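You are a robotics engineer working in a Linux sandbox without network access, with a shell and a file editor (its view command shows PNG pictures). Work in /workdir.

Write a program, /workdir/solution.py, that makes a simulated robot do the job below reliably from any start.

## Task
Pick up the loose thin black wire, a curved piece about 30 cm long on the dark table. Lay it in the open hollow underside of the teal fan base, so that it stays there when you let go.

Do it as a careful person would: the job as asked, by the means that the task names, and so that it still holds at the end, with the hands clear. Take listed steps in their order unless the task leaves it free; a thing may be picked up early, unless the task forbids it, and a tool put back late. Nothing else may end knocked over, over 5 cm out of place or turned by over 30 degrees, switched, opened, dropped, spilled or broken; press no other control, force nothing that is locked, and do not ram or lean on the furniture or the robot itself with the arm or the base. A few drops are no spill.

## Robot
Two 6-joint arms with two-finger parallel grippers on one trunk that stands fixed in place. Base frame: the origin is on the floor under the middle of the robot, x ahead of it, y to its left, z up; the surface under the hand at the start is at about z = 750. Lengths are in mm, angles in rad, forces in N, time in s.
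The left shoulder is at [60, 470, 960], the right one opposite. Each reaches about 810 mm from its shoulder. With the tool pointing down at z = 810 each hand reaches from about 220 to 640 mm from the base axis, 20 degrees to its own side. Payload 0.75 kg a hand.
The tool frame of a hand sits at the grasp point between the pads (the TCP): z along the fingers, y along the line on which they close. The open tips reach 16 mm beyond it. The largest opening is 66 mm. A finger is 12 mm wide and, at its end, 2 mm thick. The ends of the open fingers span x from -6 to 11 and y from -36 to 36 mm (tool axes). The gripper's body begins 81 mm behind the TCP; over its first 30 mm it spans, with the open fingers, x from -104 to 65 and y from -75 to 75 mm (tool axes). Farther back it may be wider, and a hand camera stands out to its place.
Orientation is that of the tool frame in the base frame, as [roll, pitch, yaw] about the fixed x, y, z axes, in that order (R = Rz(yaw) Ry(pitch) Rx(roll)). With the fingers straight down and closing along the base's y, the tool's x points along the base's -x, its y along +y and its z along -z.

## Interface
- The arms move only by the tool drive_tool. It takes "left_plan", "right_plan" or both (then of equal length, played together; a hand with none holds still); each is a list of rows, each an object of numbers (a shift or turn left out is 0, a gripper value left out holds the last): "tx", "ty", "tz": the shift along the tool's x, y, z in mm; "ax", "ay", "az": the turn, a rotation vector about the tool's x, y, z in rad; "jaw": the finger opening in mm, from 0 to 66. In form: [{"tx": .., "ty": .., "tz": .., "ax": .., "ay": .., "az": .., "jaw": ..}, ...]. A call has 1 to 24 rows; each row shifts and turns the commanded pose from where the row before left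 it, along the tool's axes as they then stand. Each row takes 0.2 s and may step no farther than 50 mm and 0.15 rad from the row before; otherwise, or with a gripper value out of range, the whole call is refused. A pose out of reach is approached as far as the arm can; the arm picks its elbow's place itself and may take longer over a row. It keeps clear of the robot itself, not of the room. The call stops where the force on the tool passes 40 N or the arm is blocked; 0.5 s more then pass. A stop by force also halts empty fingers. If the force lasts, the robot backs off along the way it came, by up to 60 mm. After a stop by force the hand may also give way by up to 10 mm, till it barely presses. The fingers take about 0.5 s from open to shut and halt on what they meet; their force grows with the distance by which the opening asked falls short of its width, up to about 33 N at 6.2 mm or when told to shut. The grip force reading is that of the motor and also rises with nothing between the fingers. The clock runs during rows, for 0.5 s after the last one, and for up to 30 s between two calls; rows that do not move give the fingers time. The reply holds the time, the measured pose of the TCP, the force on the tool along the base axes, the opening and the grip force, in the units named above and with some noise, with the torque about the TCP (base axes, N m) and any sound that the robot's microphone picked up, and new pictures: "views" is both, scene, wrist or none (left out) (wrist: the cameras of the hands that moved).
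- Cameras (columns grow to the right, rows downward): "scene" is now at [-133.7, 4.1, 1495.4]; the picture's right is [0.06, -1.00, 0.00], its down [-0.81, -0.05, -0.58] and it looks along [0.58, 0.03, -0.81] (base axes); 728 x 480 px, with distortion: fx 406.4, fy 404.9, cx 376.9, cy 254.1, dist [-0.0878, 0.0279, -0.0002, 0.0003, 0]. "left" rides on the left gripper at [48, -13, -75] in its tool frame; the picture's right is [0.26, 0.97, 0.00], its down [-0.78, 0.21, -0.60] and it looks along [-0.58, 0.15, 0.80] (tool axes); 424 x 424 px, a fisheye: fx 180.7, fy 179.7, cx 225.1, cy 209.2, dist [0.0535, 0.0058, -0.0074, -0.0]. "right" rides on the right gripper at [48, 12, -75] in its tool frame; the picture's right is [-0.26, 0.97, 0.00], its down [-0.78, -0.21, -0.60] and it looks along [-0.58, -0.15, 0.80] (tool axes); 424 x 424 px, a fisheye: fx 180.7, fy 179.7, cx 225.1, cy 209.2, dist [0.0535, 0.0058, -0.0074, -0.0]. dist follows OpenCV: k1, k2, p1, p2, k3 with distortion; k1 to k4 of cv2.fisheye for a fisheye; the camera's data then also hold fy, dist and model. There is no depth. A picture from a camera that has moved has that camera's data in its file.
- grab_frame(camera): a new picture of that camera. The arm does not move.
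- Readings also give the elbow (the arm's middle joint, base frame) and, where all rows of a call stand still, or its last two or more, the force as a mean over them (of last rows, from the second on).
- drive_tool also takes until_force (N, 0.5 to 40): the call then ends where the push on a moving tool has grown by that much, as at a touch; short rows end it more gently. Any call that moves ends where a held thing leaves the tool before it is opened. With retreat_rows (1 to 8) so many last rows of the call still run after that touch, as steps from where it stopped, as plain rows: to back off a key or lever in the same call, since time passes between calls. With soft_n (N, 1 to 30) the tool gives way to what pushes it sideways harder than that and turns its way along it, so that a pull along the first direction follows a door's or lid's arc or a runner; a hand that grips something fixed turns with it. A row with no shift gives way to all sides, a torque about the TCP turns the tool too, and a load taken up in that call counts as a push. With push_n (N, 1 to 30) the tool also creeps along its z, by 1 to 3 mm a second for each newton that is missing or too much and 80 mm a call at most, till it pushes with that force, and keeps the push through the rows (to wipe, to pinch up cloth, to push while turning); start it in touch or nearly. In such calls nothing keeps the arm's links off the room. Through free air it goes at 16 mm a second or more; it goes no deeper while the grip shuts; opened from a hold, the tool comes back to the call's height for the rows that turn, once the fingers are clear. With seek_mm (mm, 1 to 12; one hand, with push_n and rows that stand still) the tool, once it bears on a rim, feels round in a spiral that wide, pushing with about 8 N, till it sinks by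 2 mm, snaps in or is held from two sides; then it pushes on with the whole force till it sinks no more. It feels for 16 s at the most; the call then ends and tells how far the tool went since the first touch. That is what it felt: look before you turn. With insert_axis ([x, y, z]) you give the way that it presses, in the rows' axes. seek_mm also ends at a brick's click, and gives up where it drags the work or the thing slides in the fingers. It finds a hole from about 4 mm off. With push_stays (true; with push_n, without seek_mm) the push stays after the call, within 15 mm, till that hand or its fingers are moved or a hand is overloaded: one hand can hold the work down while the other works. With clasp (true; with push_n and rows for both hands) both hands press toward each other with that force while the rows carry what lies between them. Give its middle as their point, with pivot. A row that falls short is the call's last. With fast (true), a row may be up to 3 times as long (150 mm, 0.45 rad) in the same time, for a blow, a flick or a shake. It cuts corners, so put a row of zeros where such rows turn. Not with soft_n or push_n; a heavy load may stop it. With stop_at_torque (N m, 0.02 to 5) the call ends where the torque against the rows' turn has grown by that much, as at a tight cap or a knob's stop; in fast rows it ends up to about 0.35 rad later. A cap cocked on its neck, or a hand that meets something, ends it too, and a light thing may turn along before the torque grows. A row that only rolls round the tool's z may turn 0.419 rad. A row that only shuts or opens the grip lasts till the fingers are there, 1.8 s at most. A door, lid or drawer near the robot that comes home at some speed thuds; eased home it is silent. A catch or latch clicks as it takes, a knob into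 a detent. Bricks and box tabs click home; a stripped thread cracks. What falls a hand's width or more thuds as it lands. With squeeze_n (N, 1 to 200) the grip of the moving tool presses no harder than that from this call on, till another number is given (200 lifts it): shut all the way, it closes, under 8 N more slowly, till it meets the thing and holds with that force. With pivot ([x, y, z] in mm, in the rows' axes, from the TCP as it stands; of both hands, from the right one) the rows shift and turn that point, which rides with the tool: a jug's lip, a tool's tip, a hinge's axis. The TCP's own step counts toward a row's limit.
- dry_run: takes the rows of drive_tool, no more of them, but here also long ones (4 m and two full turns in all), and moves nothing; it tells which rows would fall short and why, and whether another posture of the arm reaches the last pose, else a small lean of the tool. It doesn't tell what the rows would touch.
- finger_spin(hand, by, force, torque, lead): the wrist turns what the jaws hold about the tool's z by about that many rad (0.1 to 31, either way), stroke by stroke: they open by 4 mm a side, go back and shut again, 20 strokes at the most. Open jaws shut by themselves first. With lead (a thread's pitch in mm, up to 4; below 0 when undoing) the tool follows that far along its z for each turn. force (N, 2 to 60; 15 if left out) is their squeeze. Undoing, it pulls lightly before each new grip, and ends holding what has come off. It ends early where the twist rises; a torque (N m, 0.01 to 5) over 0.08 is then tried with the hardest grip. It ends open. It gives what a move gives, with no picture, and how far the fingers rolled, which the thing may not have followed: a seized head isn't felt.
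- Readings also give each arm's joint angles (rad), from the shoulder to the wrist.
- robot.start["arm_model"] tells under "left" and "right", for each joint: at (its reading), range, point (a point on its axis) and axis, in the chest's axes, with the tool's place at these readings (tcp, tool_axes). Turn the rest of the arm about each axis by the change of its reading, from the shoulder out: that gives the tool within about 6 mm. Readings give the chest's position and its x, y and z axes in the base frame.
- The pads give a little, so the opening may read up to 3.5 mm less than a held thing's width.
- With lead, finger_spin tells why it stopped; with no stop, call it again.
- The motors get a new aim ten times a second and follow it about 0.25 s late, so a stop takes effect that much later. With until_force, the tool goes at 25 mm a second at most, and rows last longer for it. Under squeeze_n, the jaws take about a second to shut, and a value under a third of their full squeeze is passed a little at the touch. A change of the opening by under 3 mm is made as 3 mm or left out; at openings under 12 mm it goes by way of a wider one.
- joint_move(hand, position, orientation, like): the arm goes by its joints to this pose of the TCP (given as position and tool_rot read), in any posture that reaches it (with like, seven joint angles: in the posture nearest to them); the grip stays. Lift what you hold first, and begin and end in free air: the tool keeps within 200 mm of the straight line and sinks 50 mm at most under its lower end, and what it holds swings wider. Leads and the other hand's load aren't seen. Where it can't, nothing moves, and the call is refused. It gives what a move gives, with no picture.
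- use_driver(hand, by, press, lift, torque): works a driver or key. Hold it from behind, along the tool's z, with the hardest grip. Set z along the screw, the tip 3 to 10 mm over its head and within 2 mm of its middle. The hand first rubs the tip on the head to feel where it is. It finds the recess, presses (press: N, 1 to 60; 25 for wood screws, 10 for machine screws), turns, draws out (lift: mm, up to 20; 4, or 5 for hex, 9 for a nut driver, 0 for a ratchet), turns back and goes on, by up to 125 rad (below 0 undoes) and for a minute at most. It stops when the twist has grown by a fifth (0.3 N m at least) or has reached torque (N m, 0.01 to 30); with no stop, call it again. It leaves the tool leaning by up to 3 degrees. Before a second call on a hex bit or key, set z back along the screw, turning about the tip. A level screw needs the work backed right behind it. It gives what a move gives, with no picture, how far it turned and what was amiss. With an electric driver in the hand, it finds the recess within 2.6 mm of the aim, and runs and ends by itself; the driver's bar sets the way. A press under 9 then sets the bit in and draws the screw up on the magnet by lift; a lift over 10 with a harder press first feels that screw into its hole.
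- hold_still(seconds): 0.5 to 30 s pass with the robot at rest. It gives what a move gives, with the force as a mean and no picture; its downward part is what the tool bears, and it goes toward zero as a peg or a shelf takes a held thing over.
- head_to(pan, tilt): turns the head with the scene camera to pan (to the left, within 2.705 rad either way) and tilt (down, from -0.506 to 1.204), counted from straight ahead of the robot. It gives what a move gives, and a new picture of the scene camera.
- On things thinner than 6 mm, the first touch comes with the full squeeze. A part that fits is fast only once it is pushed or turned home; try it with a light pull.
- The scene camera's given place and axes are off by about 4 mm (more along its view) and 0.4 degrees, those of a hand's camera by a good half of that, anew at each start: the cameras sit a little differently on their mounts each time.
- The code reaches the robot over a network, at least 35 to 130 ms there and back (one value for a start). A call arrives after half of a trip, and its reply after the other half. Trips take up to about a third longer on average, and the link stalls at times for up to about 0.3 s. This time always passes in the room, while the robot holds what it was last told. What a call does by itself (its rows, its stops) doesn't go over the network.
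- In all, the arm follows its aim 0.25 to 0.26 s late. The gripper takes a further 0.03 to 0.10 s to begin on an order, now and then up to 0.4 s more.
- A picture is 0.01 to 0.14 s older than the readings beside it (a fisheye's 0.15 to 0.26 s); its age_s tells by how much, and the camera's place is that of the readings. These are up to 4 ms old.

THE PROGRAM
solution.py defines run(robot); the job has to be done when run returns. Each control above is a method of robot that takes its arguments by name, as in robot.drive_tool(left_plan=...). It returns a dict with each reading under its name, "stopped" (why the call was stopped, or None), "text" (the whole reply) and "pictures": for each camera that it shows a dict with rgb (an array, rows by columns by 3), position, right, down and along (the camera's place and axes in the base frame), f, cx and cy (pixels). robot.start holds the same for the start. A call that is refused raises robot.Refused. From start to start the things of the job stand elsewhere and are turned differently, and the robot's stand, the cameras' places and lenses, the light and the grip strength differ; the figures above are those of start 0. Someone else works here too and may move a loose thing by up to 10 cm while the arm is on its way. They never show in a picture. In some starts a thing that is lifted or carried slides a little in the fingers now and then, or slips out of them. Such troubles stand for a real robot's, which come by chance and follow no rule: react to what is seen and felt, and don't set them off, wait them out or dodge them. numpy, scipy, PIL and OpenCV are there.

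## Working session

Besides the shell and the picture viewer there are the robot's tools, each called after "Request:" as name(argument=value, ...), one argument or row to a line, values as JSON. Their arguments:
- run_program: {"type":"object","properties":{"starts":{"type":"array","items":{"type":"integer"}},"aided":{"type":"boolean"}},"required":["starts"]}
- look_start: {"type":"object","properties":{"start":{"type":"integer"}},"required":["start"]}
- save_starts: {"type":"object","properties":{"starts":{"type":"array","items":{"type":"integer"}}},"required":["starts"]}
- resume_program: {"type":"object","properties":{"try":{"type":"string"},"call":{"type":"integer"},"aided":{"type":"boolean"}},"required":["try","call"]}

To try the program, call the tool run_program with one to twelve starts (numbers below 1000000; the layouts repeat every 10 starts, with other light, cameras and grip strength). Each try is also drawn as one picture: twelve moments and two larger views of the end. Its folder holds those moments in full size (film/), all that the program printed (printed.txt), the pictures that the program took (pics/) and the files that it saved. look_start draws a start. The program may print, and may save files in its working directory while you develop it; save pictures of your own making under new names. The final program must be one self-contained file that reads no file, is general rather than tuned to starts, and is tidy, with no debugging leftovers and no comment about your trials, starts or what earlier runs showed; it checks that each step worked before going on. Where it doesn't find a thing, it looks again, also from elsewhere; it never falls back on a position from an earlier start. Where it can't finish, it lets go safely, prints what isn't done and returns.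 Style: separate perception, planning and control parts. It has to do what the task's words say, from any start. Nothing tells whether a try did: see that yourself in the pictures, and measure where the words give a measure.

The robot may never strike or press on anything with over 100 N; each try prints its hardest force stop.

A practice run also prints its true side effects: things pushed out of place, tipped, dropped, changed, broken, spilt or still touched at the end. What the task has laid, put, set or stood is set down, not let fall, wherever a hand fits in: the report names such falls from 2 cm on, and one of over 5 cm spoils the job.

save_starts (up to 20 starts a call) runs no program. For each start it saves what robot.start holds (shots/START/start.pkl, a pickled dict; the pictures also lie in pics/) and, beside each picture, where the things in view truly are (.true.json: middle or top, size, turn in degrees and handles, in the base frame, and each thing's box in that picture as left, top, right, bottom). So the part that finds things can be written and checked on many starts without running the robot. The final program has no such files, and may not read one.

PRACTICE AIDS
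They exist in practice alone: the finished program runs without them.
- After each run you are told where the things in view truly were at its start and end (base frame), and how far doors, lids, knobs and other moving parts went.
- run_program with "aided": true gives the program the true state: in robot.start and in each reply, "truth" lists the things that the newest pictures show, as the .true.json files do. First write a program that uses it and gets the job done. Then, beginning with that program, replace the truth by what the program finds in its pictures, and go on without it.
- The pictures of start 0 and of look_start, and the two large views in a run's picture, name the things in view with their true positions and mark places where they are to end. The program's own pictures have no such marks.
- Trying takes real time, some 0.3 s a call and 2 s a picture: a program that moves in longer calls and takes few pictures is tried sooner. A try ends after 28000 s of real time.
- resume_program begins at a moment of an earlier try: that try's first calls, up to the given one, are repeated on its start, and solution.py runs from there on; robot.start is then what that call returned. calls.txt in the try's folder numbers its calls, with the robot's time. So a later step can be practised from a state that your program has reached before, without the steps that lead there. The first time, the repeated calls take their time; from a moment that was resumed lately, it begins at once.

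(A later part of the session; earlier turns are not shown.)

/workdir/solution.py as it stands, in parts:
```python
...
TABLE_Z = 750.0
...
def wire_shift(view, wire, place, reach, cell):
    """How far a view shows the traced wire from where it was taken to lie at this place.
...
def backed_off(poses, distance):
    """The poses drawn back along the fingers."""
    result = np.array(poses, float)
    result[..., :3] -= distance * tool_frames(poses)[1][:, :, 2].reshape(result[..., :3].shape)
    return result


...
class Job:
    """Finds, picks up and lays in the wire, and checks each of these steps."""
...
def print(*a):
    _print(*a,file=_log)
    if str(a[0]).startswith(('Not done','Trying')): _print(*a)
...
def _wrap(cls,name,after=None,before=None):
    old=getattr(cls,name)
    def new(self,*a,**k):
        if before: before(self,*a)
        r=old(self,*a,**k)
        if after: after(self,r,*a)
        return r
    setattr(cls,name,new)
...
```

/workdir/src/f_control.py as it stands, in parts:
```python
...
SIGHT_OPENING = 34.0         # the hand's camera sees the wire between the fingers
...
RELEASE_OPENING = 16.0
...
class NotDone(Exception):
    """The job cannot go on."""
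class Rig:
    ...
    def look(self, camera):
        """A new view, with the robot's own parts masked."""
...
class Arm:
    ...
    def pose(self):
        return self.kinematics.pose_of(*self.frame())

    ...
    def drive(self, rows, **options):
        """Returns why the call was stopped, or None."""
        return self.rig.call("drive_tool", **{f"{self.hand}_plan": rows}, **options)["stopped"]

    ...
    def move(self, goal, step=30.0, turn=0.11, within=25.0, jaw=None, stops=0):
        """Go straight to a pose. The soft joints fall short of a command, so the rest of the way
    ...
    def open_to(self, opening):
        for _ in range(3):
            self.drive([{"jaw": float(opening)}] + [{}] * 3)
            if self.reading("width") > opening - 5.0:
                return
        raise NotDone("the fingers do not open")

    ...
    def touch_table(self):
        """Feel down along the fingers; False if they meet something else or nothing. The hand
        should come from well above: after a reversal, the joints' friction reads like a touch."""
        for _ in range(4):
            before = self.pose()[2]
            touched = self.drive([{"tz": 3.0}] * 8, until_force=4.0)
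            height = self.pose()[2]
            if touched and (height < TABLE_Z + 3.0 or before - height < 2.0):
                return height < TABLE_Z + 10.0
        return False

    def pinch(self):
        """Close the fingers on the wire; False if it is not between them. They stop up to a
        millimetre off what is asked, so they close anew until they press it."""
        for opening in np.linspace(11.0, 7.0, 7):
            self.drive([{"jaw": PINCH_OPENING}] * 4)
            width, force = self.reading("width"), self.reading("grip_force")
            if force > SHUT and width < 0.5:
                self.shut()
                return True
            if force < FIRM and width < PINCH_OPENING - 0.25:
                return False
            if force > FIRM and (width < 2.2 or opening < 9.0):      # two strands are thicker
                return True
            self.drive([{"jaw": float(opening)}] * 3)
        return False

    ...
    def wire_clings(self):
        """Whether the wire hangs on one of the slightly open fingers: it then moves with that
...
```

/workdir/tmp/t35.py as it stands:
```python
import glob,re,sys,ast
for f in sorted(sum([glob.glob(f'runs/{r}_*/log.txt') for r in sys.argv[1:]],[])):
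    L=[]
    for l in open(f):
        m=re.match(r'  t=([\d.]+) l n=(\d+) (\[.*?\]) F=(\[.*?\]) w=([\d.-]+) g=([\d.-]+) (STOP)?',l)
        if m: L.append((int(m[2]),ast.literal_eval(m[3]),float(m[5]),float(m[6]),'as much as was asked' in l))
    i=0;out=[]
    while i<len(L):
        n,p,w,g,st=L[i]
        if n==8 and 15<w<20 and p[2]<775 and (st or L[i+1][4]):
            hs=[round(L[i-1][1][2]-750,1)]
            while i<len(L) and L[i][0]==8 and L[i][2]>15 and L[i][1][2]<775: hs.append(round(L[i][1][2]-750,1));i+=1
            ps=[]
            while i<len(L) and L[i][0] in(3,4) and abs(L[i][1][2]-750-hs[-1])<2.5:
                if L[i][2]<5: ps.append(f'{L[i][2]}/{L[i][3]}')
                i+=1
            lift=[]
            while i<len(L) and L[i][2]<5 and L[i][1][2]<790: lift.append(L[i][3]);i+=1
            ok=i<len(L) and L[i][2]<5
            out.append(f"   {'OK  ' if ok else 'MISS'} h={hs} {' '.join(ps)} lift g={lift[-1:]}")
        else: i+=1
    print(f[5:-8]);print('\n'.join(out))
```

View /workdir/tmp/m.png

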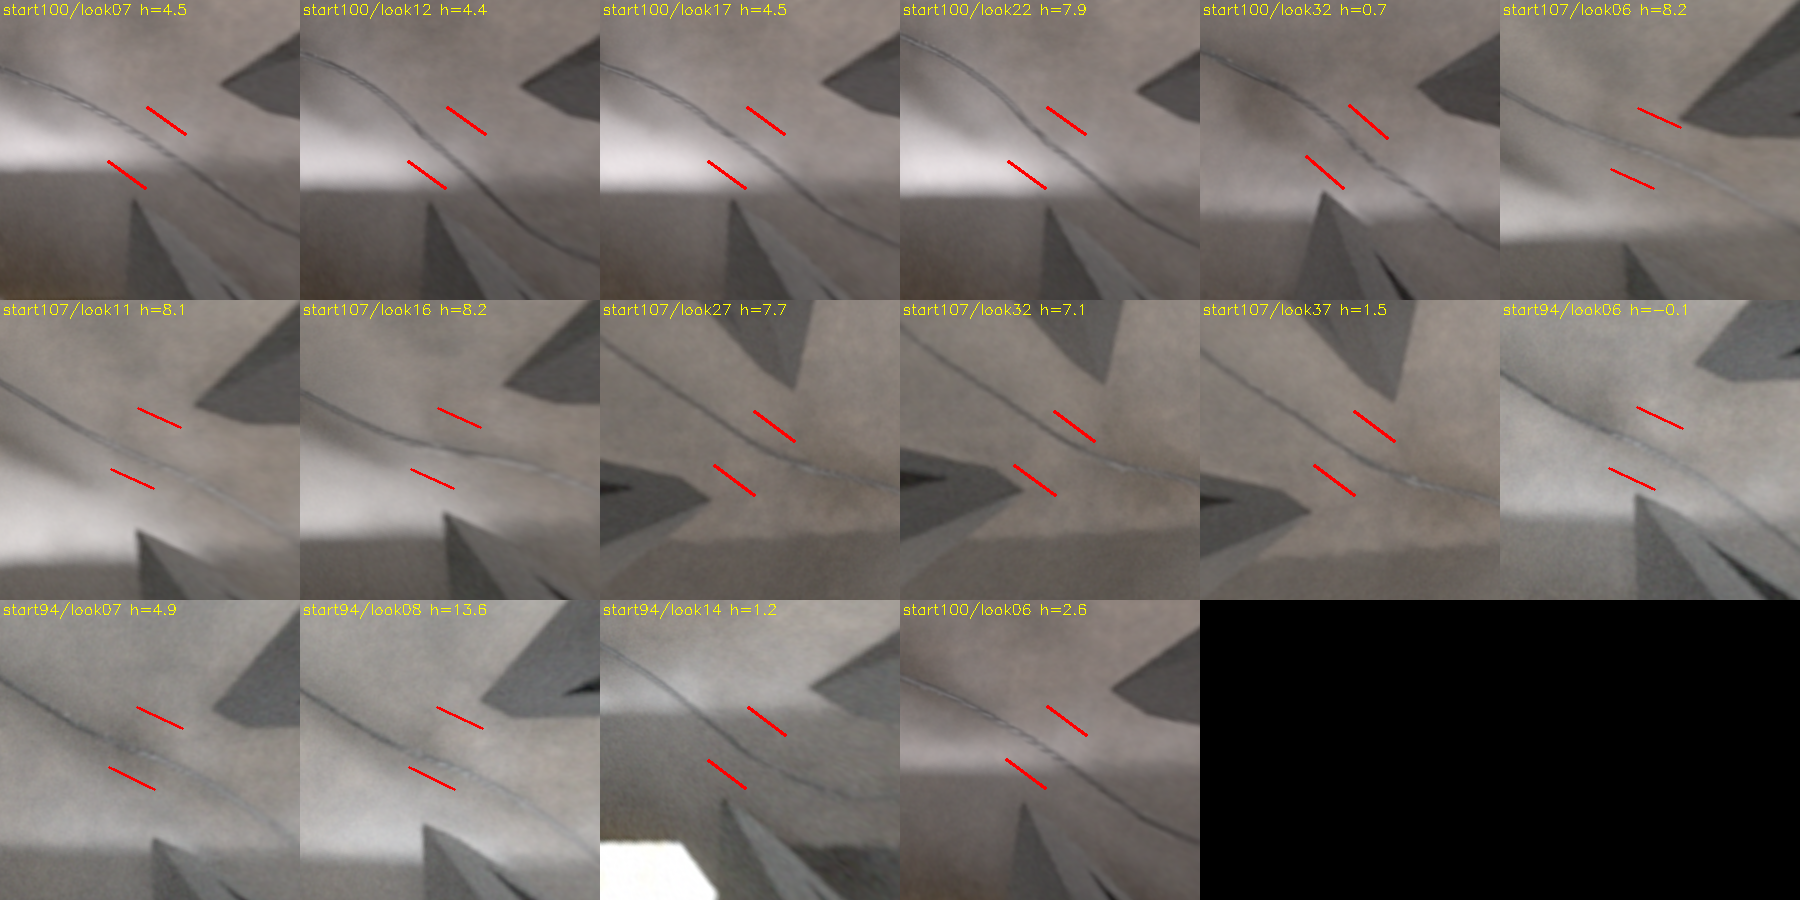

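```bash
cd /workdir; python3 - <<'E'
p='src/f_control.py';s=open(p).read()
a=s.index('        """Feel down along the fingers;');b=s.index('    def pinch(self)')
s=s[:a]+'''        """Feel down along the fingers; False if they meet something else or nothing.
        The joints' friction can read like a light touch, so a high stop is tried with more force."""
        for force in (4.0, 11.0, 11.0):
            before = self.pose()[2]
            touched = self.drive([{"tz": 3.0}] * 8, until_force=force)
            height = self.pose()[2]
            if touched and (height < TABLE_Z + 3.0 or force > 4.0 and before - height < 2.0):
                return height < TABLE_Z + 10.0
        return False

'''+s[b:]
open(p,'w').write(s)
E
sh tmp/build.sh; cat >> solution.py <<'E'
# experiment: repeated lift-offs with sideways reversals and leans
_lift=Job.lift_off;_rng=np.random.default_rng(1)
def _exp(self,pose):
    arm=self.arm
    for k,(lean,side) in enumerate([(0,10),(0,-10),(0.4,10),(0.4,-10),(0.2,10),(0.4,0)]):
        p=pose.copy();d=np.array([np.cos(p[5]),np.sin(p[5])]);d*=np.sign(d[0]);p[3:5]=lean*d
        wire=_W[0]
        for distance,cell in ((60.,.9),(20.,.7)):
            arm.move(backed_off(p,distance),step=15.,within=6.,jaw=SIGHT_OPENING)
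            sh=wire_shift(self.rig.look(arm.hand),wire,p[:3],85.,cell)
            if sh is None: print('lost');break
            wire=wire._replace(line=wire.line+sh);p[:3]+=sh
        q=backed_off(p,20.);q[:2]+=side*np.array([-d[1],d[0]]);arm.move(q,step=15.,within=4.)
        ok=_lift(self,p);print('EXP',lean,side,ok)
        if ok:
            arm.move(backed_off(p,12.),step=8.,within=6.);arm.open_to(RELEASE_OPENING);arm.move(backed_off(p,60.),step=15.,within=6.);arm.wire_clings()
    raise NotDone('experiment over')
Job.lift_off=_exp;_W=[None]
_wrap(Job,'find_wire',lambda s,r:_W.__setitem__(0,r))
E
tail -30 runs/026_*/solution.py | head -40; sed -n 26,36p runs/030_start100/calls.txt
```

```text
            arm.move(arm.at_height(grip.hang + 150.0, grip.pose), step=22.0, stops=2)
            arm.move(backed_off(grip.pose, 18.0), step=12.0, within=8.0, stops=1)
            arm.open_to(SIGHT_OPENING)
        if self.arm is not None:
            self.arm.park()


def run(robot):
    job = Job(robot)
    try:
        job.do()
    except (NotDone, robot.Refused) as reason:
        print(f"Not done: the wire is not known to lie in the fan base, because {reason}.")
        with suppress(Setback, NotDone, robot.Refused):
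            job.give_up()
def run(robot):
    b=Base(544,145,np.radians(-11))
    Q=Rotation.from_euler('z',b.yaw).as_matrix();f=lambda P:np.round((np.array(P)-[b.x,b.y,750])@Q).astype(int).tolist()
    R=dict(robot.start)
    def tell(tag):
        R.update(robot.grab_frame(camera='left'));r=R
        A=Rotation.from_euler('xyz',r['left_tool_rot']).as_matrix();tip=np.array(r['left_position'])+16*A[:,2]
        v=View(r['pictures']['left'])
        o=hand_offset(v,b,tip)
        print(tag,f(tip),o and f(tip+o[0]),np.round(A[:,2]@Q,2),r['left_width'],[(f(t['centre']),f(t['corners']),t['top_z']-750) for t in r.get('truth') or [] if t['name']=='black wire'])
    tell('held')
    R.update(robot.drive_tool(left_plan=[{'jaw':16.0},{},{},{}]))
    tell('open')
    robot.hold_still(seconds=1.0)
    tell('later')
26 43.2 s drive_tool
27 44.8 s drive_tool
28 45.8 s drive_tool
29 46.8 s drive_tool
30 48.8 s drive_tool
31 50.2 s drive_tool
32 51.0 s drive_tool
33 51.1 s grab_frame
34 54.2 s drive_tool
35 55.6 s drive_tool
36 59.8 s drive_tool
```

Request:
run_program(
  starts=[100,107,94,111],
  aided=true,
)

```text
start 100: the program ran to its end; ended at 207 s after 179 calls; force stops 0; side effects: none; picture: runs/032_start100/film.png
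truly, at the start (base frame, mm): black wire middle [250.0, 233.0, 751.0]; fan base middle [562.0, 151.0, 785.0], turned -7.0 degrees
truly, at the end (base frame, mm): black wire middle [261.0, 229.0, 751.0]; fan base middle [562.0, 151.0, 785.0], turned -7.0 degrees; pliers middle [321.0, 642.0, 758.0], turned 0.0 degrees; insulating tape middle [490.0, 610.0, 759.0], turned -90.0 degrees; yellow screwdriver middle [574.0, -418.0, 758.0], turned -51.0 degrees; capacitor middle [619.0, -442.0, 761.0], turned -14.0 degrees; paint brush middle [560.0, 705.0, 757.0], turned 7.0 degrees
truly, parts that move: off key slides from 0 (shut) to 6 (open) mm: -0 at the start, -0 to -0 on the way, -0 at the end
Not done: the wire is not known to lie in the fan base, because experiment over.

start 107: the program ran to its end; ended at 196 s after 186 calls; force stops 0; side effects: none; picture: runs/032_start107/film.png
truly, at the start (base frame, mm): black wire middle [250.0, 183.0, 751.0]; fan base middle [428.0, 46.0, 785.0], turned 83.0 degrees; speed switch middle [442.0, 132.0, 789.0], turned 83.0 degrees
truly, at the end (base frame, mm): black wire middle [260.0, 178.0, 751.0]; fan base middle [428.0, 46.0, 785.0], turned 83.0 degrees; pliers middle [321.0, 592.0, 758.0], turned 0.0 degrees; insulating tape middle [490.0, 560.0, 759.0], turned -90.0 degrees; yellow screwdriver middle [574.0, -468.0, 758.0], turned -51.0 degrees; capacitor middle [619.0, -492.0, 761.0], turned -14.0 degrees; paint brush middle [560.0, 655.0, 757.0], turned 7.0 degrees
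truly, parts that move: off key slides from 0 (shut) to 6 (open) mm: -0 at the start, -0 to -0 on the way, -0 at the end
Not done: the wire is not known to lie in the fan base, because experiment over.

start 94: the program ran to its end; ended at 237 s after 194 calls; force stops 0; side effects: none; picture: runs/032_start94/film.png
truly, at the start (base frame, mm): black wire middle [250.0, 233.0, 751.0]; fan base middle [544.0, 145.0, 785.0], turned -11.0 degrees; yellow screwdriver middle [574.0, -418.0, 758.0], turned -51.0 degrees; capacitor middle [619.0, -442.0, 761.0], turned -14.0 degrees; guard nut middle [703.0, -525.0, 757.0], turned -90.0 degrees; bottom plate middle [721.0, -642.0, 798.0], turned -83.0 degrees; rear guard middle [704.0, -687.0, 815.0], turned -90.0 degrees; swing knob middle [616.0, -185.0, 758.0], turned -95.0 degrees
truly, at the end (base frame, mm): black wire middle [256.0, 243.0, 751.0]; fan base middle [544.0, 145.0, 785.0], turned -11.0 degrees; yellow screwdriver middle [574.0, -418.0, 758.0], turned -51.0 degrees; capacitor middle [619.0, -442.0, 761.0], turned -14.0 degrees; pliers middle [321.0, 642.0, 758.0], turned 0.0 degrees; insulating tape middle [490.0, 610.0, 759.0], turned -90.0 degrees; guard nut middle [703.0, -525.0, 757.0], turned -90.0 degrees; white motor lead middle [700.0, -334.0, 762.0]; yellow motor lead middle [698.0, -333.0, 758.0]; blue motor lead middle [700.0, -339.0, 754.0]; bottom plate middle [721.0, -642.0, 798.0], turned -83.0 degrees; paint brush middle [560.0, 705.0, 757.0], turned 7.0 degrees; rear guard middle [704.0, -687.0, 815.0], turned -90.0 degrees; swing knob middle [616.0, -185.0, 758.0], turned -95.0 degrees
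Not done: the wire is not known to lie in the fan base, because experiment over.

start 111: the program ran to its end; ended at 232 s after 186 calls; force stops 0; side effects: none; picture: runs/032_start111/film.png
truly, at the start (base frame, mm): black wire middle [300.0, 183.0, 751.0]; fan base middle [535.0, 103.0, 785.0], turned 172.0 degrees; speed switch middle [449.0, 119.0, 789.0], turned 172.0 degrees; pliers middle [371.0, 592.0, 758.0], turned 0.0 degrees; insulating tape middle [540.0, 560.0, 759.0], turned -90.0 degrees
truly, at the end (base frame, mm): black wire middle [293.0, 196.0, 751.0]; fan base middle [535.0, 103.0, 785.0], turned 172.0 degrees; pliers middle [371.0, 592.0, 758.0], turned 0.0 degrees; insulating tape middle [540.0, 560.0, 759.0], turned -90.0 degrees; yellow screwdriver middle [624.0, -468.0, 758.0], turned -51.0 degrees; capacitor middle [669.0, -492.0, 761.0], turned -14.0 degrees; paint brush middle [610.0, 655.0, 757.0], turned 7.0 degrees
Not done: the wire is not known to lie in the fan base, because experiment over.
```

```bash
cd /workdir; python3 tmp/t35.py 032 | awk '/^0/{n=$1;next}{$1="";print n,$0}' > tmp/a.txt; grep -h ^EXP runs/032_*/log.txt | paste - tmp/a.txt; for d in runs/032_*; do echo "== $d: $(awk '/^TRUE look/{top=$(NF-5)} /^CHECK tips/{printf "[%s top=%s] ",$3,top} /^lost/{printf "LOST "}' $d/log.txt)"; done; grep -h "as much as" runs/032_*/log.txt | sed -E 's/.*F=\[[^,]*,[^,]*, ([^]]*)\].*/\1/' | sort -n | tr '\n' ' '
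```

```text
EXP 0 10 True	032_start100  h=[12.4, 0.6] 2.1/0.0 2.1/0.1 2.1/0.0 1.5/3.2 lift g=[3.5]
EXP 0 -10 True	032_start100  h=[11.4, 0.4] 1.2/3.0 lift g=[2.3]
EXP 0.4 10 True	032_start100  h=[11.1, 4.4, 4.4] 1.2/2.5 lift g=[2.7]
EXP 0.4 -10 False	032_start100  h=[10.4, 8.5, 4.6, 4.6] 1.2/0.3 1.2/0.0 1.2/0.1 0.9/0.0 lift g=[0.0]
EXP 0.2 10 False	032_start100  h=[11.1, 7.7, 6.5] 2.1/0.1 2.4/0.0 0.6/0.1 lift g=[0.0]
EXP 0.4 0 False	032_start100  h=[11.5, 4.3, 4.3] 1.5/0.1 0.9/0.0 lift g=[0.0]
EXP 0 10 False	032_start107  h=[12.7, 3.3, 2.9] 1.5/0.7 1.1/0.2 2.0/0.5 2.0/0.1 1.5/0.9 1.8/0.1 1.1/0.5 lift g=[]
EXP 0 -10 True	032_start107  h=[11.6, 2.0] 1.5/1.4 lift g=[0.9]
EXP 0.4 10 False	032_start107  h=[11.6, 8.6, 8.6] 1.5/0.6 1.1/0.6 0.4/0.0 lift g=[0.1]
EXP 0.4 -10 False	032_start107  h=[10.1, 8.5, 8.5] 0.9/0.0 lift g=[0.0]
EXP 0.2 10 False	032_start107  h=[12.4, 5.0, 5.0] 2.0/1.2 lift g=[0.0]
EXP 0.4 0 False	032_start107  h=[10.0, 8.8, 8.8] 2.2/0.0 0.4/0.0 lift g=[0.0]
EXP 0 10 True	032_start111  h=[12.2, 0.7] 2.2/0.1 1.5/3.6 lift g=[3.3]
EXP 0 -10 True	032_start111  h=[11.1, 0.6] 1.8/0.1 1.8/0.7 1.5/0.6 1.5/2.1 lift g=[2.6]
EXP 0.4 10 True	032_start111  h=[11.1, 4.5, 4.5] 1.5/1.1 lift g=[0.7]
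EXP 0.4 -10 True	032_start111  h=[11.5, 4.5, 4.5] 1.5/0.9 1.2/1.0 lift g=[1.3]
EXP 0.2 10 True	032_start111  h=[11.8, 2.3] 1.5/0.6 1.5/1.2 lift g=[0.9]
EXP 0.4 0 True	032_start111  h=[11.5, 4.5, 4.5] 1.5/1.1 lift g=[1.2]
EXP 0 10 True	032_start94  h=[12.7, 0.2] 1.8/0.4 1.6/0.6 1.6/0.9 1.6/3.6 lift g=[3.4]
EXP 0 -10 True	032_start94  h=[10.2, 8.9, -0.2] 1.4/2.4 lift g=[2.1]
EXP 0.4 10 True	032_start94  h=[11.5, 0.8] 2.1/0.0 2.1/0.1 2.1/0.1 2.3/0.1 1.4/1.1 lift g=[1.5]
EXP 0.4 -10 True	032_start94  h=[11.2, 1.0] 1.2/2.5 lift g=[2.7]
EXP 0.2 10 False	032_start94  h=[12.1, 1.1] 2.1/0.0 2.1/0.1 2.1/0.1 2.1/0.0 1.8/0.5 1.6/0.5 1.8/0.4 lift g=[]
EXP 0.4 0 True	032_start94  h=[13.0, 1.0] 2.3/0.1 1.2/2.4 lift g=[1.8]
== runs/032_start100: [0.027 top=2.0] [0.022 top=2.0] [0.006 top=2.0] LOST [0.038 top=2.0] LOST [0.008 top=2.0] LOST [0.008 top=2.0] 
== runs/032_start107: [0.023 top=2.0] [0.01 top=2.0] [0.004 top=3.0] LOST [0.008 top=3.0] [0.005 top=3.0] LOST [0.003 top=3.0] 
== runs/032_start111: [0.005 top=2.0] [0.026 top=2.0] [0.001 top=2.0] [0.002 top=2.0] [0.004 top=3.0] [0.03 top=3.0] 
== runs/032_start94: [0.0 top=2.0] [0.028 top=2.0] [0.01 top=2.0] [0.002 top=2.0] [0.002 top=2.0] [0.001 top=3.0] 
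-5.6 -5.3 -4.4 -3.3 -2.9 -2.4 -1.4 -1.2 -1.0 -0.8 -0.7 -0.4 -0.4 -0.3 -0.2 -0.2 -0.1 -0.1 0.4 0.4 0.6 0.6 0.6 0.6 0.7 0.7 0.7 0.8 0.8 0.8 1.1 1.6 1.7 2.2 2.4 2.6 2.6 3.3 
```

```bash
cd /workdir; cat > tmp/t39.py <<'E'
import glob,re,sys,numpy as np
from collections import defaultdict
D=defaultdict(list)
for f in sorted(sum([glob.glob(f'runs/{r}_*/log.txt') for r in sys.argv[1:]],[])):
    for l in open(f):
        if l.startswith('GRIP'):
            p=np.array(l[6:l.index(']')].split(),float);m=re.search(r'float64\(([\d.]+)\), (-?1)',l)
            lean=-(p[3]*np.cos(p[5])+p[4]*np.sin(p[5]))
            D[int(f.split('/')[1][-1])].append(f'{lean:+.1f}/{float(m[1]):.0f}'.replace('+0.0','0').replace('-0.0','0'));break
for k in sorted(D): print(k,' '.join(D[k]))
E
python3 tmp/t39.py 020 021 023 028 030 031 032
```

```text
0 +0.2/200 0/249 0/234 +0.2/204 0/214 0/243 +0.2/232 +0.2/219 +0.2/189 +0.4/196 +0.2/207
1 0/172 0/178 0/167 0/171 0/172
2 0/189 0/183 0/183 0/213 0/195
3 0/177 0/170 0/177
4 +0.2/189 +0.2/182 +0.2/201 +0.2/177 +0.2/196 +0.2/195 +0.2/189 +0.2/188 +0.2/200 0/219 0/226 0/220 +0.2/189 0/219 +0.2/194 +0.2/195 +0.2/195
5 0/201 0/195 -0.2/188
6 +0.2/194 +0.2/184 +0.2/183 +0.2/178
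7 0/236 0/273 +0.4/219 +0.4/208
8 0/186 0/201
9 0/195 0/189 0/218 +0.2/177
```

```bash
cd /workdir; ls; ls src; wc -l src/*; cat tmp/build.sh
```

```text
__pycache__
pics
runs
shots
solution.py
src
start0
tmp
a_head.py
b_percept.py
c_wire.py
d_more.py
e_plan.py
f_control.py
g_job.py
  115 src/a_head.py
  208 src/b_percept.py
  228 src/c_wire.py
   38 src/d_more.py
  320 src/e_plan.py
  218 src/f_control.py
  287 src/g_job.py
 1414 total
cd /workdir; cat src/[a-g]_*.py > solution.py; [ "$1" = final ] || cat tmp/dev.py >> solution.py; python3 -m py_compile solution.py
```

```bash
cd /workdir; sh tmp/build.sh final; wc solution.py; sed -n 1,420p solution.py
```

```text
 1414  7937 67617 solution.py
"""Pick up the loose black wire and lay it in the hollow underside of the teal fan base.

The file has four parts: shapes, perception, planning and control.
Lengths are in mm and angles in rad, in the robot's base frame unless said otherwise.
"""
from collections import namedtuple
from contextlib import suppress
from itertools import combinations, product

import cv2
import numpy as np
from scipy import ndimage, sparse
from scipy.optimize import least_squares
from scipy.sparse import csgraph
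from scipy.spatial import cKDTree
from scipy.spatial.transform import Rotation

# ======================================================================================
# Shapes
# ======================================================================================

TABLE_Z = 750.0
WIRE_LENGTH = 330.0
TIP = 16.0                   # how far the fingertips reach beyond the TCP
UP = np.array([0.0, 0.0, 1.0])

# The fan base rests on the end of its neck and on the low wall of its tray. Its own axes:
# X runs down the slope of the tray, Y across it, Z out of the hollow.
BASE_TILT = np.radians(44.0)
BASE_MIDDLE_Z = TABLE_Z + 35.0
RIM_Z = 87.5
FLOOR_Z = 44.0


def unit(v):
    return v / (np.linalg.norm(v, axis=-1, keepdims=True) + 1e-12)


def outline(half_x, half_y, z, count, x=0.0, squareness=2.0, bulge=0.0):
    """A closed curve at height z: an ellipse, or a rounded rectangle with bulging sides."""
    angle = np.linspace(0.0, 2.0 * np.pi, count, endpoint=False)
    c, s = np.cos(angle), np.sin(angle)
    r = (np.abs(c) ** squareness + np.abs(s) ** squareness) ** (-1.0 / squareness)
    c, s = c * r, s * r
    return np.column_stack([x + half_x * c * (1.0 - bulge * s * s),
                            half_y * s * (1.0 - bulge * c * c), np.full(count, z)])


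def grid(xs, ys, zs):
    return np.stack(np.meshgrid(xs, ys, zs, indexing="ij"), -1).reshape(-1, 3).astype(float)


def tray_rings(count):
    """The tray's wall as rings, from the rim down to the floor."""
    return np.array([outline(119, 95, RIM_Z, count, squareness=12, bulge=0.075),
                     outline(114, 87, 71, count, squareness=10, bulge=0.075),
                     outline(107, 78, 55, count, squareness=8, bulge=0.06),
                     outline(92, 61, FLOOR_Z, count, squareness=2.6)])


def neck_rings(count):
    return np.array([outline(46, 36, 52, count, x=-46), outline(21, 17, -64, count, x=-42),
                     outline(8, 11, -84, count, x=-40)])


RIM = tray_rings(96)[0]
TRAY = np.vstack([RIM, *tray_rings(48)[1:]])
NECK = np.vstack(neck_rings(20))
SWITCH = np.array([[45, 75], [-53, 53], [FLOOR_Z, 71]], float)      # the speed switch in the hollow

# The hand with its fingers nearly shut, as boxes in tool axes. Each comes with the part of the
# usual clearance that it can do without, since the pose is known best at the fingertips.
HAND = [(np.array(box, float), spare) for box, spare in [
    ([[-6, 8], [-8, 8], [0, TIP]], 12.0),
    ([[-10, 12], [-20, 20], [-22, 0]], 8.0),
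    ([[-16, 18], [-38, 38], [-81, -22]], 4.0),
    ([[-26, 26], [-75, 75], [-108, -76]], 0.0),      # rail
    ([[-34, 34], [-40, 40], [-108, -81]], 0.0),
    ([[30, 65], [-26, 26], [-92, -68]], 0.0),        # camera
    ([[-106, -30], [-24, 24], [-140, -86]], 0.0),    # bracket
    ([[-32, 32], [-32, 32], [-220, -108]], 0.0)]]    # wrist

# The plate that carries the arms overhangs the table: its front and top, from a shoulder.
PLATE_AHEAD = 121.0
PLATE_BELOW = 127.0
PLATE_ROOM = 64.0            # how far ahead of it an upright hand can reach the table


def finger_bodies(opening):
    """The corners of the two fingers in tool axes, with a small margin."""
    for side in (-1.0, 1.0):
        inner = opening / 2.0 - 1.5
        yield np.vstack([grid([-6, 9], side * np.array([inner, inner + 6]), [TIP + 1.5]),
                         grid([-17, 19], side * np.array([inner, inner + 39]), [-26, -81])])


class Base(namedtuple("Base", "x y yaw")):
    """Where the fan base lies. Its hollow faces upward and toward yaw."""

    def place(self, points):
        """From the fan base's own axes to the base frame."""
        turn = Rotation.from_euler("yz", [BASE_TILT, self.yaw]).as_matrix()
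        return np.asarray(points, float) @ turn.T + [self.x, self.y, BASE_MIDDLE_Z]

    def local(self, points):
        """From the base frame to the fan base's own axes."""
        turn = Rotation.from_euler("yz", [BASE_TILT, self.yaw]).as_matrix()
        return (np.asarray(points, float) - [self.x, self.y, BASE_MIDDLE_Z]) @ turn

    def spot(self, ahead, left, height):
        """The point so far ahead of its middle, to its left, and above the table."""
        c, s = np.cos(self.yaw), np.sin(self.yaw)
        return np.array([self.x + c * ahead - s * left, self.y + s * ahead + c * left, TABLE_Z + height])


# ======================================================================================
# Perception
# ======================================================================================

class View:
    """One picture with the pose and the lens of its camera."""

    def __init__(self, picture):
        self.rgb = np.asarray(picture["rgb"], np.float32)
        self.position = np.array(picture["position"], float)
        self.axes = np.array([picture["right"], picture["down"], picture["along"]], float)
        self.focal = np.array([picture["f"], picture.get("fy", picture["f"])], float)
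        self.centre = np.array([picture["cx"], picture["cy"]], float)
        self.dist = np.concatenate([np.asarray(picture.get("dist", []), float), np.zeros(5)])
        self.fisheye = picture.get("model") == "fisheye"
        self.clear = np.ones(self.rgb.shape[:2], np.uint8)     # 0 where the room is hidden
        if self.fisheye:
            self.clear[:] = 0
            cv2.circle(self.clear, tuple(int(c) for c in self.centre), int(1.13 * self.focal[0]), 1, -1)
        red, green, blue = cv2.split(cv2.GaussianBlur(self.rgb, (0, 0), 0.7))
        cyan = np.minimum(green, blue)
        self.teal = (cyan - red) / (cyan + 20.0)

    def project(self, points):
        x, y, z = np.moveaxis((np.asarray(points, float) - self.position) @ self.axes.T, -1, 0)
        k = self.dist
        if self.fisheye:
            r = np.hypot(x, y) + 1e-9
            angle = np.minimum(np.arctan2(r, z), 1.7)
            a2 = angle * angle
            scale = angle * (1 + a2 * (k[0] + a2 * (k[1] + a2 * (k[2] + a2 * k[3])))) / r
            u, v = x * scale, y * scale
        else:
            a, b = x / np.maximum(z, 1.0), y / np.maximum(z, 1.0)
            r2 = np.minimum(a * a + b * b, 2.5)
            gain = 1 + r2 * (k[0] + r2 * (k[1] + r2 * k[4]))
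            u = a * gain + 2 * k[2] * a * b + k[3] * (r2 + 2 * a * a)
            v = b * gain + k[2] * (r2 + 2 * b * b) + 2 * k[3] * a * b
        return np.stack([u, v], -1) * self.focal + self.centre

    def on_level(self, pixel, z):
        """The point at height z that shows at this pixel."""
        ray = np.append((pixel - self.centre) / self.focal, 1.0) @ self.axes
        guess = self.position + ray * (z - self.position[2]) / min(ray[2], -0.05)
        fit = least_squares(lambda xy: self.project([*xy, z]) - pixel, guess[:2])
        return np.append(fit.x, z)

    @staticmethod
    def sample(image, pixels):
        return ndimage.map_coordinates(image, [pixels[..., 1], pixels[..., 0]], order=1)

    def shows(self, points):
        return self.sample(self.clear.astype(np.float32), self.project(points)) > 0.99

    def hide(self, corners):
        """Mark what lies behind a convex body as hidden."""
        corners = np.asarray(corners, float)
        share = np.linspace(0.0, 1.0, 5)[:, None, None, None]
        pixels = self.project(share * corners[:, None] + (1 - share) * corners).reshape(-1, 2)
        cv2.fillConvexPoly(self.clear, cv2.convexHull(np.clip(pixels, -4000, 4000).astype(np.int32)), 0)

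    def moved(self, pivot, shift, turn):
        """The same picture with the camera turned about pivot and then shifted."""
        other = object.__new__(View)
        other.__dict__.update(self.__dict__)
        other.position = pivot + turn @ (self.position - pivot) + shift
        other.axes = self.axes @ turn.T
        return other


# ---- The fan base --------------------------------------------------------------------

TEAL = 0.25


def base_contour(view, base, spacing=6.0):
    """Points on the fan base's outline as this camera sees it, and their outward normals
    in the picture. Tray and neck each show as a convex figure."""
    eye = base.local(view.position)
    ahead = unit(np.array([0.0, 0.0, 50.0]) - eye)
    side = unit(np.cross(ahead, [0.3, 1.0, 0.2]))
    frame = np.array([side, np.cross(ahead, side), ahead])

    def flat(points):
        seen = (points - eye) @ frame.T
        return seen[:, :2] / np.maximum(seen[:, 2:], 5.0)

    hulls = [part[cv2.convexHull(flat(part).astype(np.float32) * 1000, returnPoints=False)[:, 0]]
             for part in (TRAY, NECK)]
    points, normals = [], []
    for hull, other in (hulls, hulls[::-1]):
        closed = np.vstack([hull, hull[:1]])
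        loop = resample(closed, spacing)[:-1]
        fence = flat(other)
        edges = np.roll(fence, -1, 0) - fence
        offsets = flat(loop)[:, None] - fence
        sides = edges[:, 0] * offsets[..., 1] - edges[:, 1] * offsets[..., 0]
        free = (sides > 0).any(1) & (sides < 0).any(1)
        pixels = view.project(base.place(loop))
        along = unit(np.roll(pixels, -1, 0) - np.roll(pixels, 1, 0))
        normal = np.column_stack([along[:, 1], -along[:, 0]])
        normal *= np.sign(np.sum((pixels - pixels.mean(0)) * normal))
        points.append(loop[free])
        normals.append(normal[free])
    return np.vstack(points), np.vstack(normals)


def faces_base(view, base):
    """Whether this picture would show most of the fan base's outline."""
    return view.shows(base.place(base_contour(view, base)[0])).mean() > 0.5


def resample(line, spacing):
    """Evenly spaced points along a polyline, both ends included."""
    arc = np.concatenate([[0.0], np.cumsum(np.linalg.norm(np.diff(line, axis=0), axis=1))])
    at = np.linspace(0.0, arc[-1], max(2, int(round(arc[-1] / spacing)) + 1))
    return np.column_stack([np.interp(at, arc, column) for column in line.T])


def fit_contour(posed, start, prior, reaches):
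    """Move the fan base's outline onto the teal edges of a picture.

    posed(x) gives the view and the base for the unknowns x, and prior holds the weights that
    keep each of them near zero. Returns x, the share of the outline that is in view, and the
    share of that which lies on an edge."""
    x = np.array(start, float)
    for reach in reaches:
        view, base = posed(x)
        points, normals = base_contour(view, base)
        pixels = view.project(base.place(points))
        steps = np.arange(-reach - 1.5, reach + 1.6, 0.5)
        lines = pixels[:, None] + steps[:, None] * normals[:, None]
        # Teal is weighed by brightness, so that a blurred edge is found at its middle.
        cover = view.sample(np.maximum(view.teal, 0.0) * (view.rgb[..., 1] + 20.0), lines)
        teal = view.sample(view.teal, lines)
        drop = np.where((teal[:, :-6] > TEAL) & (teal[:, 6:] < 0.75 * teal[:, :-6]),
                        cover[:, :-6] - cover[:, 6:], 0.0)
        edges = lines[np.arange(len(lines)), drop.argmax(1) + 3]
        in_view = view.shows(base.place(points))
        found = in_view & (drop.max(1) > 0) & (view.sample(view.clear.astype(np.float32), edges) > 0.99)
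        if found.sum() < 12:
            return x, in_view.mean(), 0.0

        def misfit(trial):
            trial_view, trial_base = posed(trial)
            offsets = trial_view.project(trial_base.place(points[found])) - edges[found]
            return np.concatenate([np.sum(offsets * normals[found], 1), trial * prior])

        fit = least_squares(misfit, x, loss="soft_l1", f_scale=reach / 6.0, max_nfev=8)
        x = fit.x
    tolerance = 2.5 if view.fisheye else 1.2
    return x, in_view.mean(), np.sum(np.abs(fit.fun[:found.sum()]) < tolerance) / in_view.sum()


def track_base(view, base):
    """Refine a guess of the fan base's pose in a picture of the head camera.
    Returns the pose and the share of its outline that the picture confirms."""
    def posed(x):
        return (view.moved(view.position, x[3] * view.axes[2], np.eye(3)),
                Base(base.x + x[0], base.y + x[1], base.yaw + x[2] / 100.0))

    x, in_view, match = fit_contour(posed, np.zeros(4), np.array([0, 0, 0, 0.3]), (10, 6, 3, 2))
    return posed(x)[1], match if in_view > 0.45 else 0.0


def silhouette(view, base):
    mask = np.zeros(view.clear.shape, np.uint8)
    for part in (TRAY, NECK):
        pixels = np.clip(view.project(base.place(part)), -4000, 4000)
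        cv2.fillConvexPoly(mask, cv2.convexHull(np.round(pixels).astype(np.int32)), 1)
    return mask


def find_base(view):
    """The fan base in a picture of the head camera, or None. Other teal things are told
    from it by their outline."""
    labels, count = ndimage.label(ndimage.binary_fill_holes(view.teal > TEAL))
    best, best_match = None, 0.7
    for label in 1 + np.flatnonzero(np.bincount(labels.ravel(), minlength=count + 1)[1:] > 900):
        blob = labels == label
        rows, columns = np.nonzero(blob)
        pixels = np.column_stack([columns, rows]).astype(np.float32)
        anchors = [pixels.mean(0)]
        if len(pixels) > 5000:      # it may be two things that overlap in the picture
            spread = np.linalg.svd(pixels - anchors[0], full_matrices=False)[2][0]
            half = (pixels - anchors[0]) @ spread > 0
            anchors += [pixels[half].mean(0), pixels[~half].mean(0)]
        for anchor in anchors:
            middle = view.on_level(anchor, BASE_MIDDLE_Z + 40.0)
            guesses = []
            for yaw in np.radians(np.arange(0, 360, 12)):
                guess = Base(middle[0], middle[1], yaw)
                moments = cv2.moments(silhouette(view, guess))
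                if moments["m00"] == 0:
                    continue
                shown = np.array([moments["m10"], moments["m01"]]) / moments["m00"]
                guess = Base(*(2 * middle - view.on_level(shown, middle[2]))[:2], yaw)
                mask = silhouette(view, guess) > 0
                guesses.append((np.sum(mask & blob) / np.sum((mask & (view.clear > 0)) | blob), guess))
            for _, guess in sorted(guesses, reverse=True)[:4]:
                base, match = track_base(view, guess)
                if match > best_match:
                    best, best_match = base, match
            if best_match > 0.9:
                return best
    return best


# ---- The wire ------------------------------------------------------------------------

def line_kernels(count=16, length=3.5):
    """For each direction: a short line segment as a filter, and the unit step across it."""
    rows, columns = np.mgrid[-9:10, -9:10]
    for angle in np.arange(count) * np.pi / count:
        c, s = np.cos(angle), np.sin(angle)
        kernel = np.exp(-0.5 * (((columns * c + rows * s) / length) ** 2
                                + ((rows * c - columns * s) / 0.6) ** 2))
        yield (kernel / kernel.sum()).astype(np.float32), np.array([-s, c])


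def shifted(image, step):
    move = np.array([[1, 0, -step[0]], [0, 1, -step[1]]], np.float32)
    return cv2.warpAffine(image, move, image.shape[1::-1], borderMode=cv2.BORDER_REPLICATE)


def dark_ridges(grey, ground, flank=3.0, length=3.5):
    """The crests of thin dark lines that have ground on both sides. Returns for each pixel how
    much darker than its brighter-lit sides it is (as a logarithm; 0 off a crest), and the
    scatter of that figure on bare ground."""
    level = np.log(grey + 5.0)
    ground = ground.astype(np.float32)
    contrast = np.zeros_like(level)
    crest = np.zeros(level.shape, bool)
    for kernel, across in line_kernels(length=length):
        line = cv2.filter2D(level, -1, kernel)
        sides = shifted(line, flank * across), shifted(line, -flank * across)
        depth = np.minimum(*sides) - line - 0.5 * np.abs(sides[0] - sides[1])
        on_ground = np.minimum(shifted(ground, (flank + 1) * across), shifted(ground, -(flank + 1) * across))
        better = (depth > contrast) & (on_ground > 0.5)
        lowest = (line <= shifted(line, across)) & (line <= shifted(line, -across))
        contrast[better], crest[better] = depth[better], lowest[better]
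    bare = ground > 0
    ripple = (line - 0.5 * (sides[0] + sides[1]))[bare]
    noise = 1.48 * np.median(np.abs(ripple)) if bare.any() else 1.0
    return contrast * crest, noise


def without_rules(contrast, weak, length):
    """Wipe out the long straight lines: they are edges and seams of the furniture."""
    crests = cv2.dilate((contrast > 1.5 * weak).astype(np.uint8), np.ones((2, 2), np.uint8))
    rules = cv2.HoughLinesP(crests, 1, np.pi / 720, int(0.8 * length), minLineLength=length, maxLineGap=4)
    contrast = contrast.copy()
    for x0, y0, x1, y1 in [] if rules is None else rules.reshape(-1, 4).tolist():
        cv2.line(contrast, (x0, y0), (x1, y1), 0.0, 5)
    return contrast


def strands(contrast, weak, strong, gap):
    """Group crest pixels into strands. Yields (pixels, longest path through them, contrast)."""
    labels, count = ndimage.label(contrast > weak, np.ones((3, 3)))
    sizes = np.bincount(labels.ravel(), minlength=count + 1)
    peaks = np.bincount(labels[contrast > strong], minlength=count + 1)
    rows, columns = np.nonzero(((sizes >= 6) & (peaks > 0))[labels] & (labels > 0))
    if len(rows) < 2:
        return
    pixels = np.column_stack([columns, rows]).astype(float)
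    pairs = cKDTree(pixels).query_pairs(gap, output_type="ndarray")
    steps = np.linalg.norm(pixels[pairs[:, 0]] - pixels[pairs[:, 1]], axis=1)
    graph = sparse.csr_matrix((steps ** 1.5, pairs.T), shape=(len(pixels),) * 2)
    count, group = csgraph.connected_components(graph, directed=False)
    for members in (np.flatnonzero(group == g) for g in range(count)):
        if len(members) < 10:
            continue
        far = members[csgraph.dijkstra(graph, False, members[0])[members].argmax()]
        distance, before = csgraph.dijkstra(graph, False, far, return_predecessors=True)
        path = [members[distance[members].argmax()]]
        while path[-1] != far:
            path.append(before[path[-1]])
        line = ndimage.gaussian_filter1d(pixels[path], 2.0, axis=0, mode="nearest")
        yield pixels[members], line, float(np.mean(contrast[rows[members], columns[members]]))


def length_of(line):
    return float(np.linalg.norm(np.diff(line, axis=0), axis=1).sum())


# line: its course from end to end; points: all that is seen of it; worth: how much of its length
# lies on open table, which tells it from the seams and shadows of other things.
Wire = namedtuple("Wire", "line points contrast worth")


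def table_ground(rgb, valid):
    """Where a plan view shows the dark table top, and where it is also bare all round."""
    smooth = cv2.medianBlur(rgb.astype(np.uint8), 9).astype(np.float32) + 5.0
    level = np.log(smooth.mean(2))
    warmth = np.log(smooth[..., 0] / smooth[..., 2])
    green = np.log(smooth[..., 1] / np.sqrt(smooth[..., 0] * smooth[..., 2]))
    ground = valid & (np.abs(warmth) < 0.5) & (np.abs(green) < 0.15)
    if ground.sum() < 200:
        return ground, ground
    usual = np.median(level[ground])
    ground &= (level < usual + 0.55) & (level > usual - 0.9)
    glint = np.log(cv2.GaussianBlur(rgb.max(2), (0, 0), 0.8) + 5.0) - np.log(smooth.max(2))
    disc = cv2.getStructuringElement(cv2.MORPH_ELLIPSE, (13, 13))
    uneven = cv2.morphologyEx(level, cv2.MORPH_GRADIENT, disc) > 0.3
```

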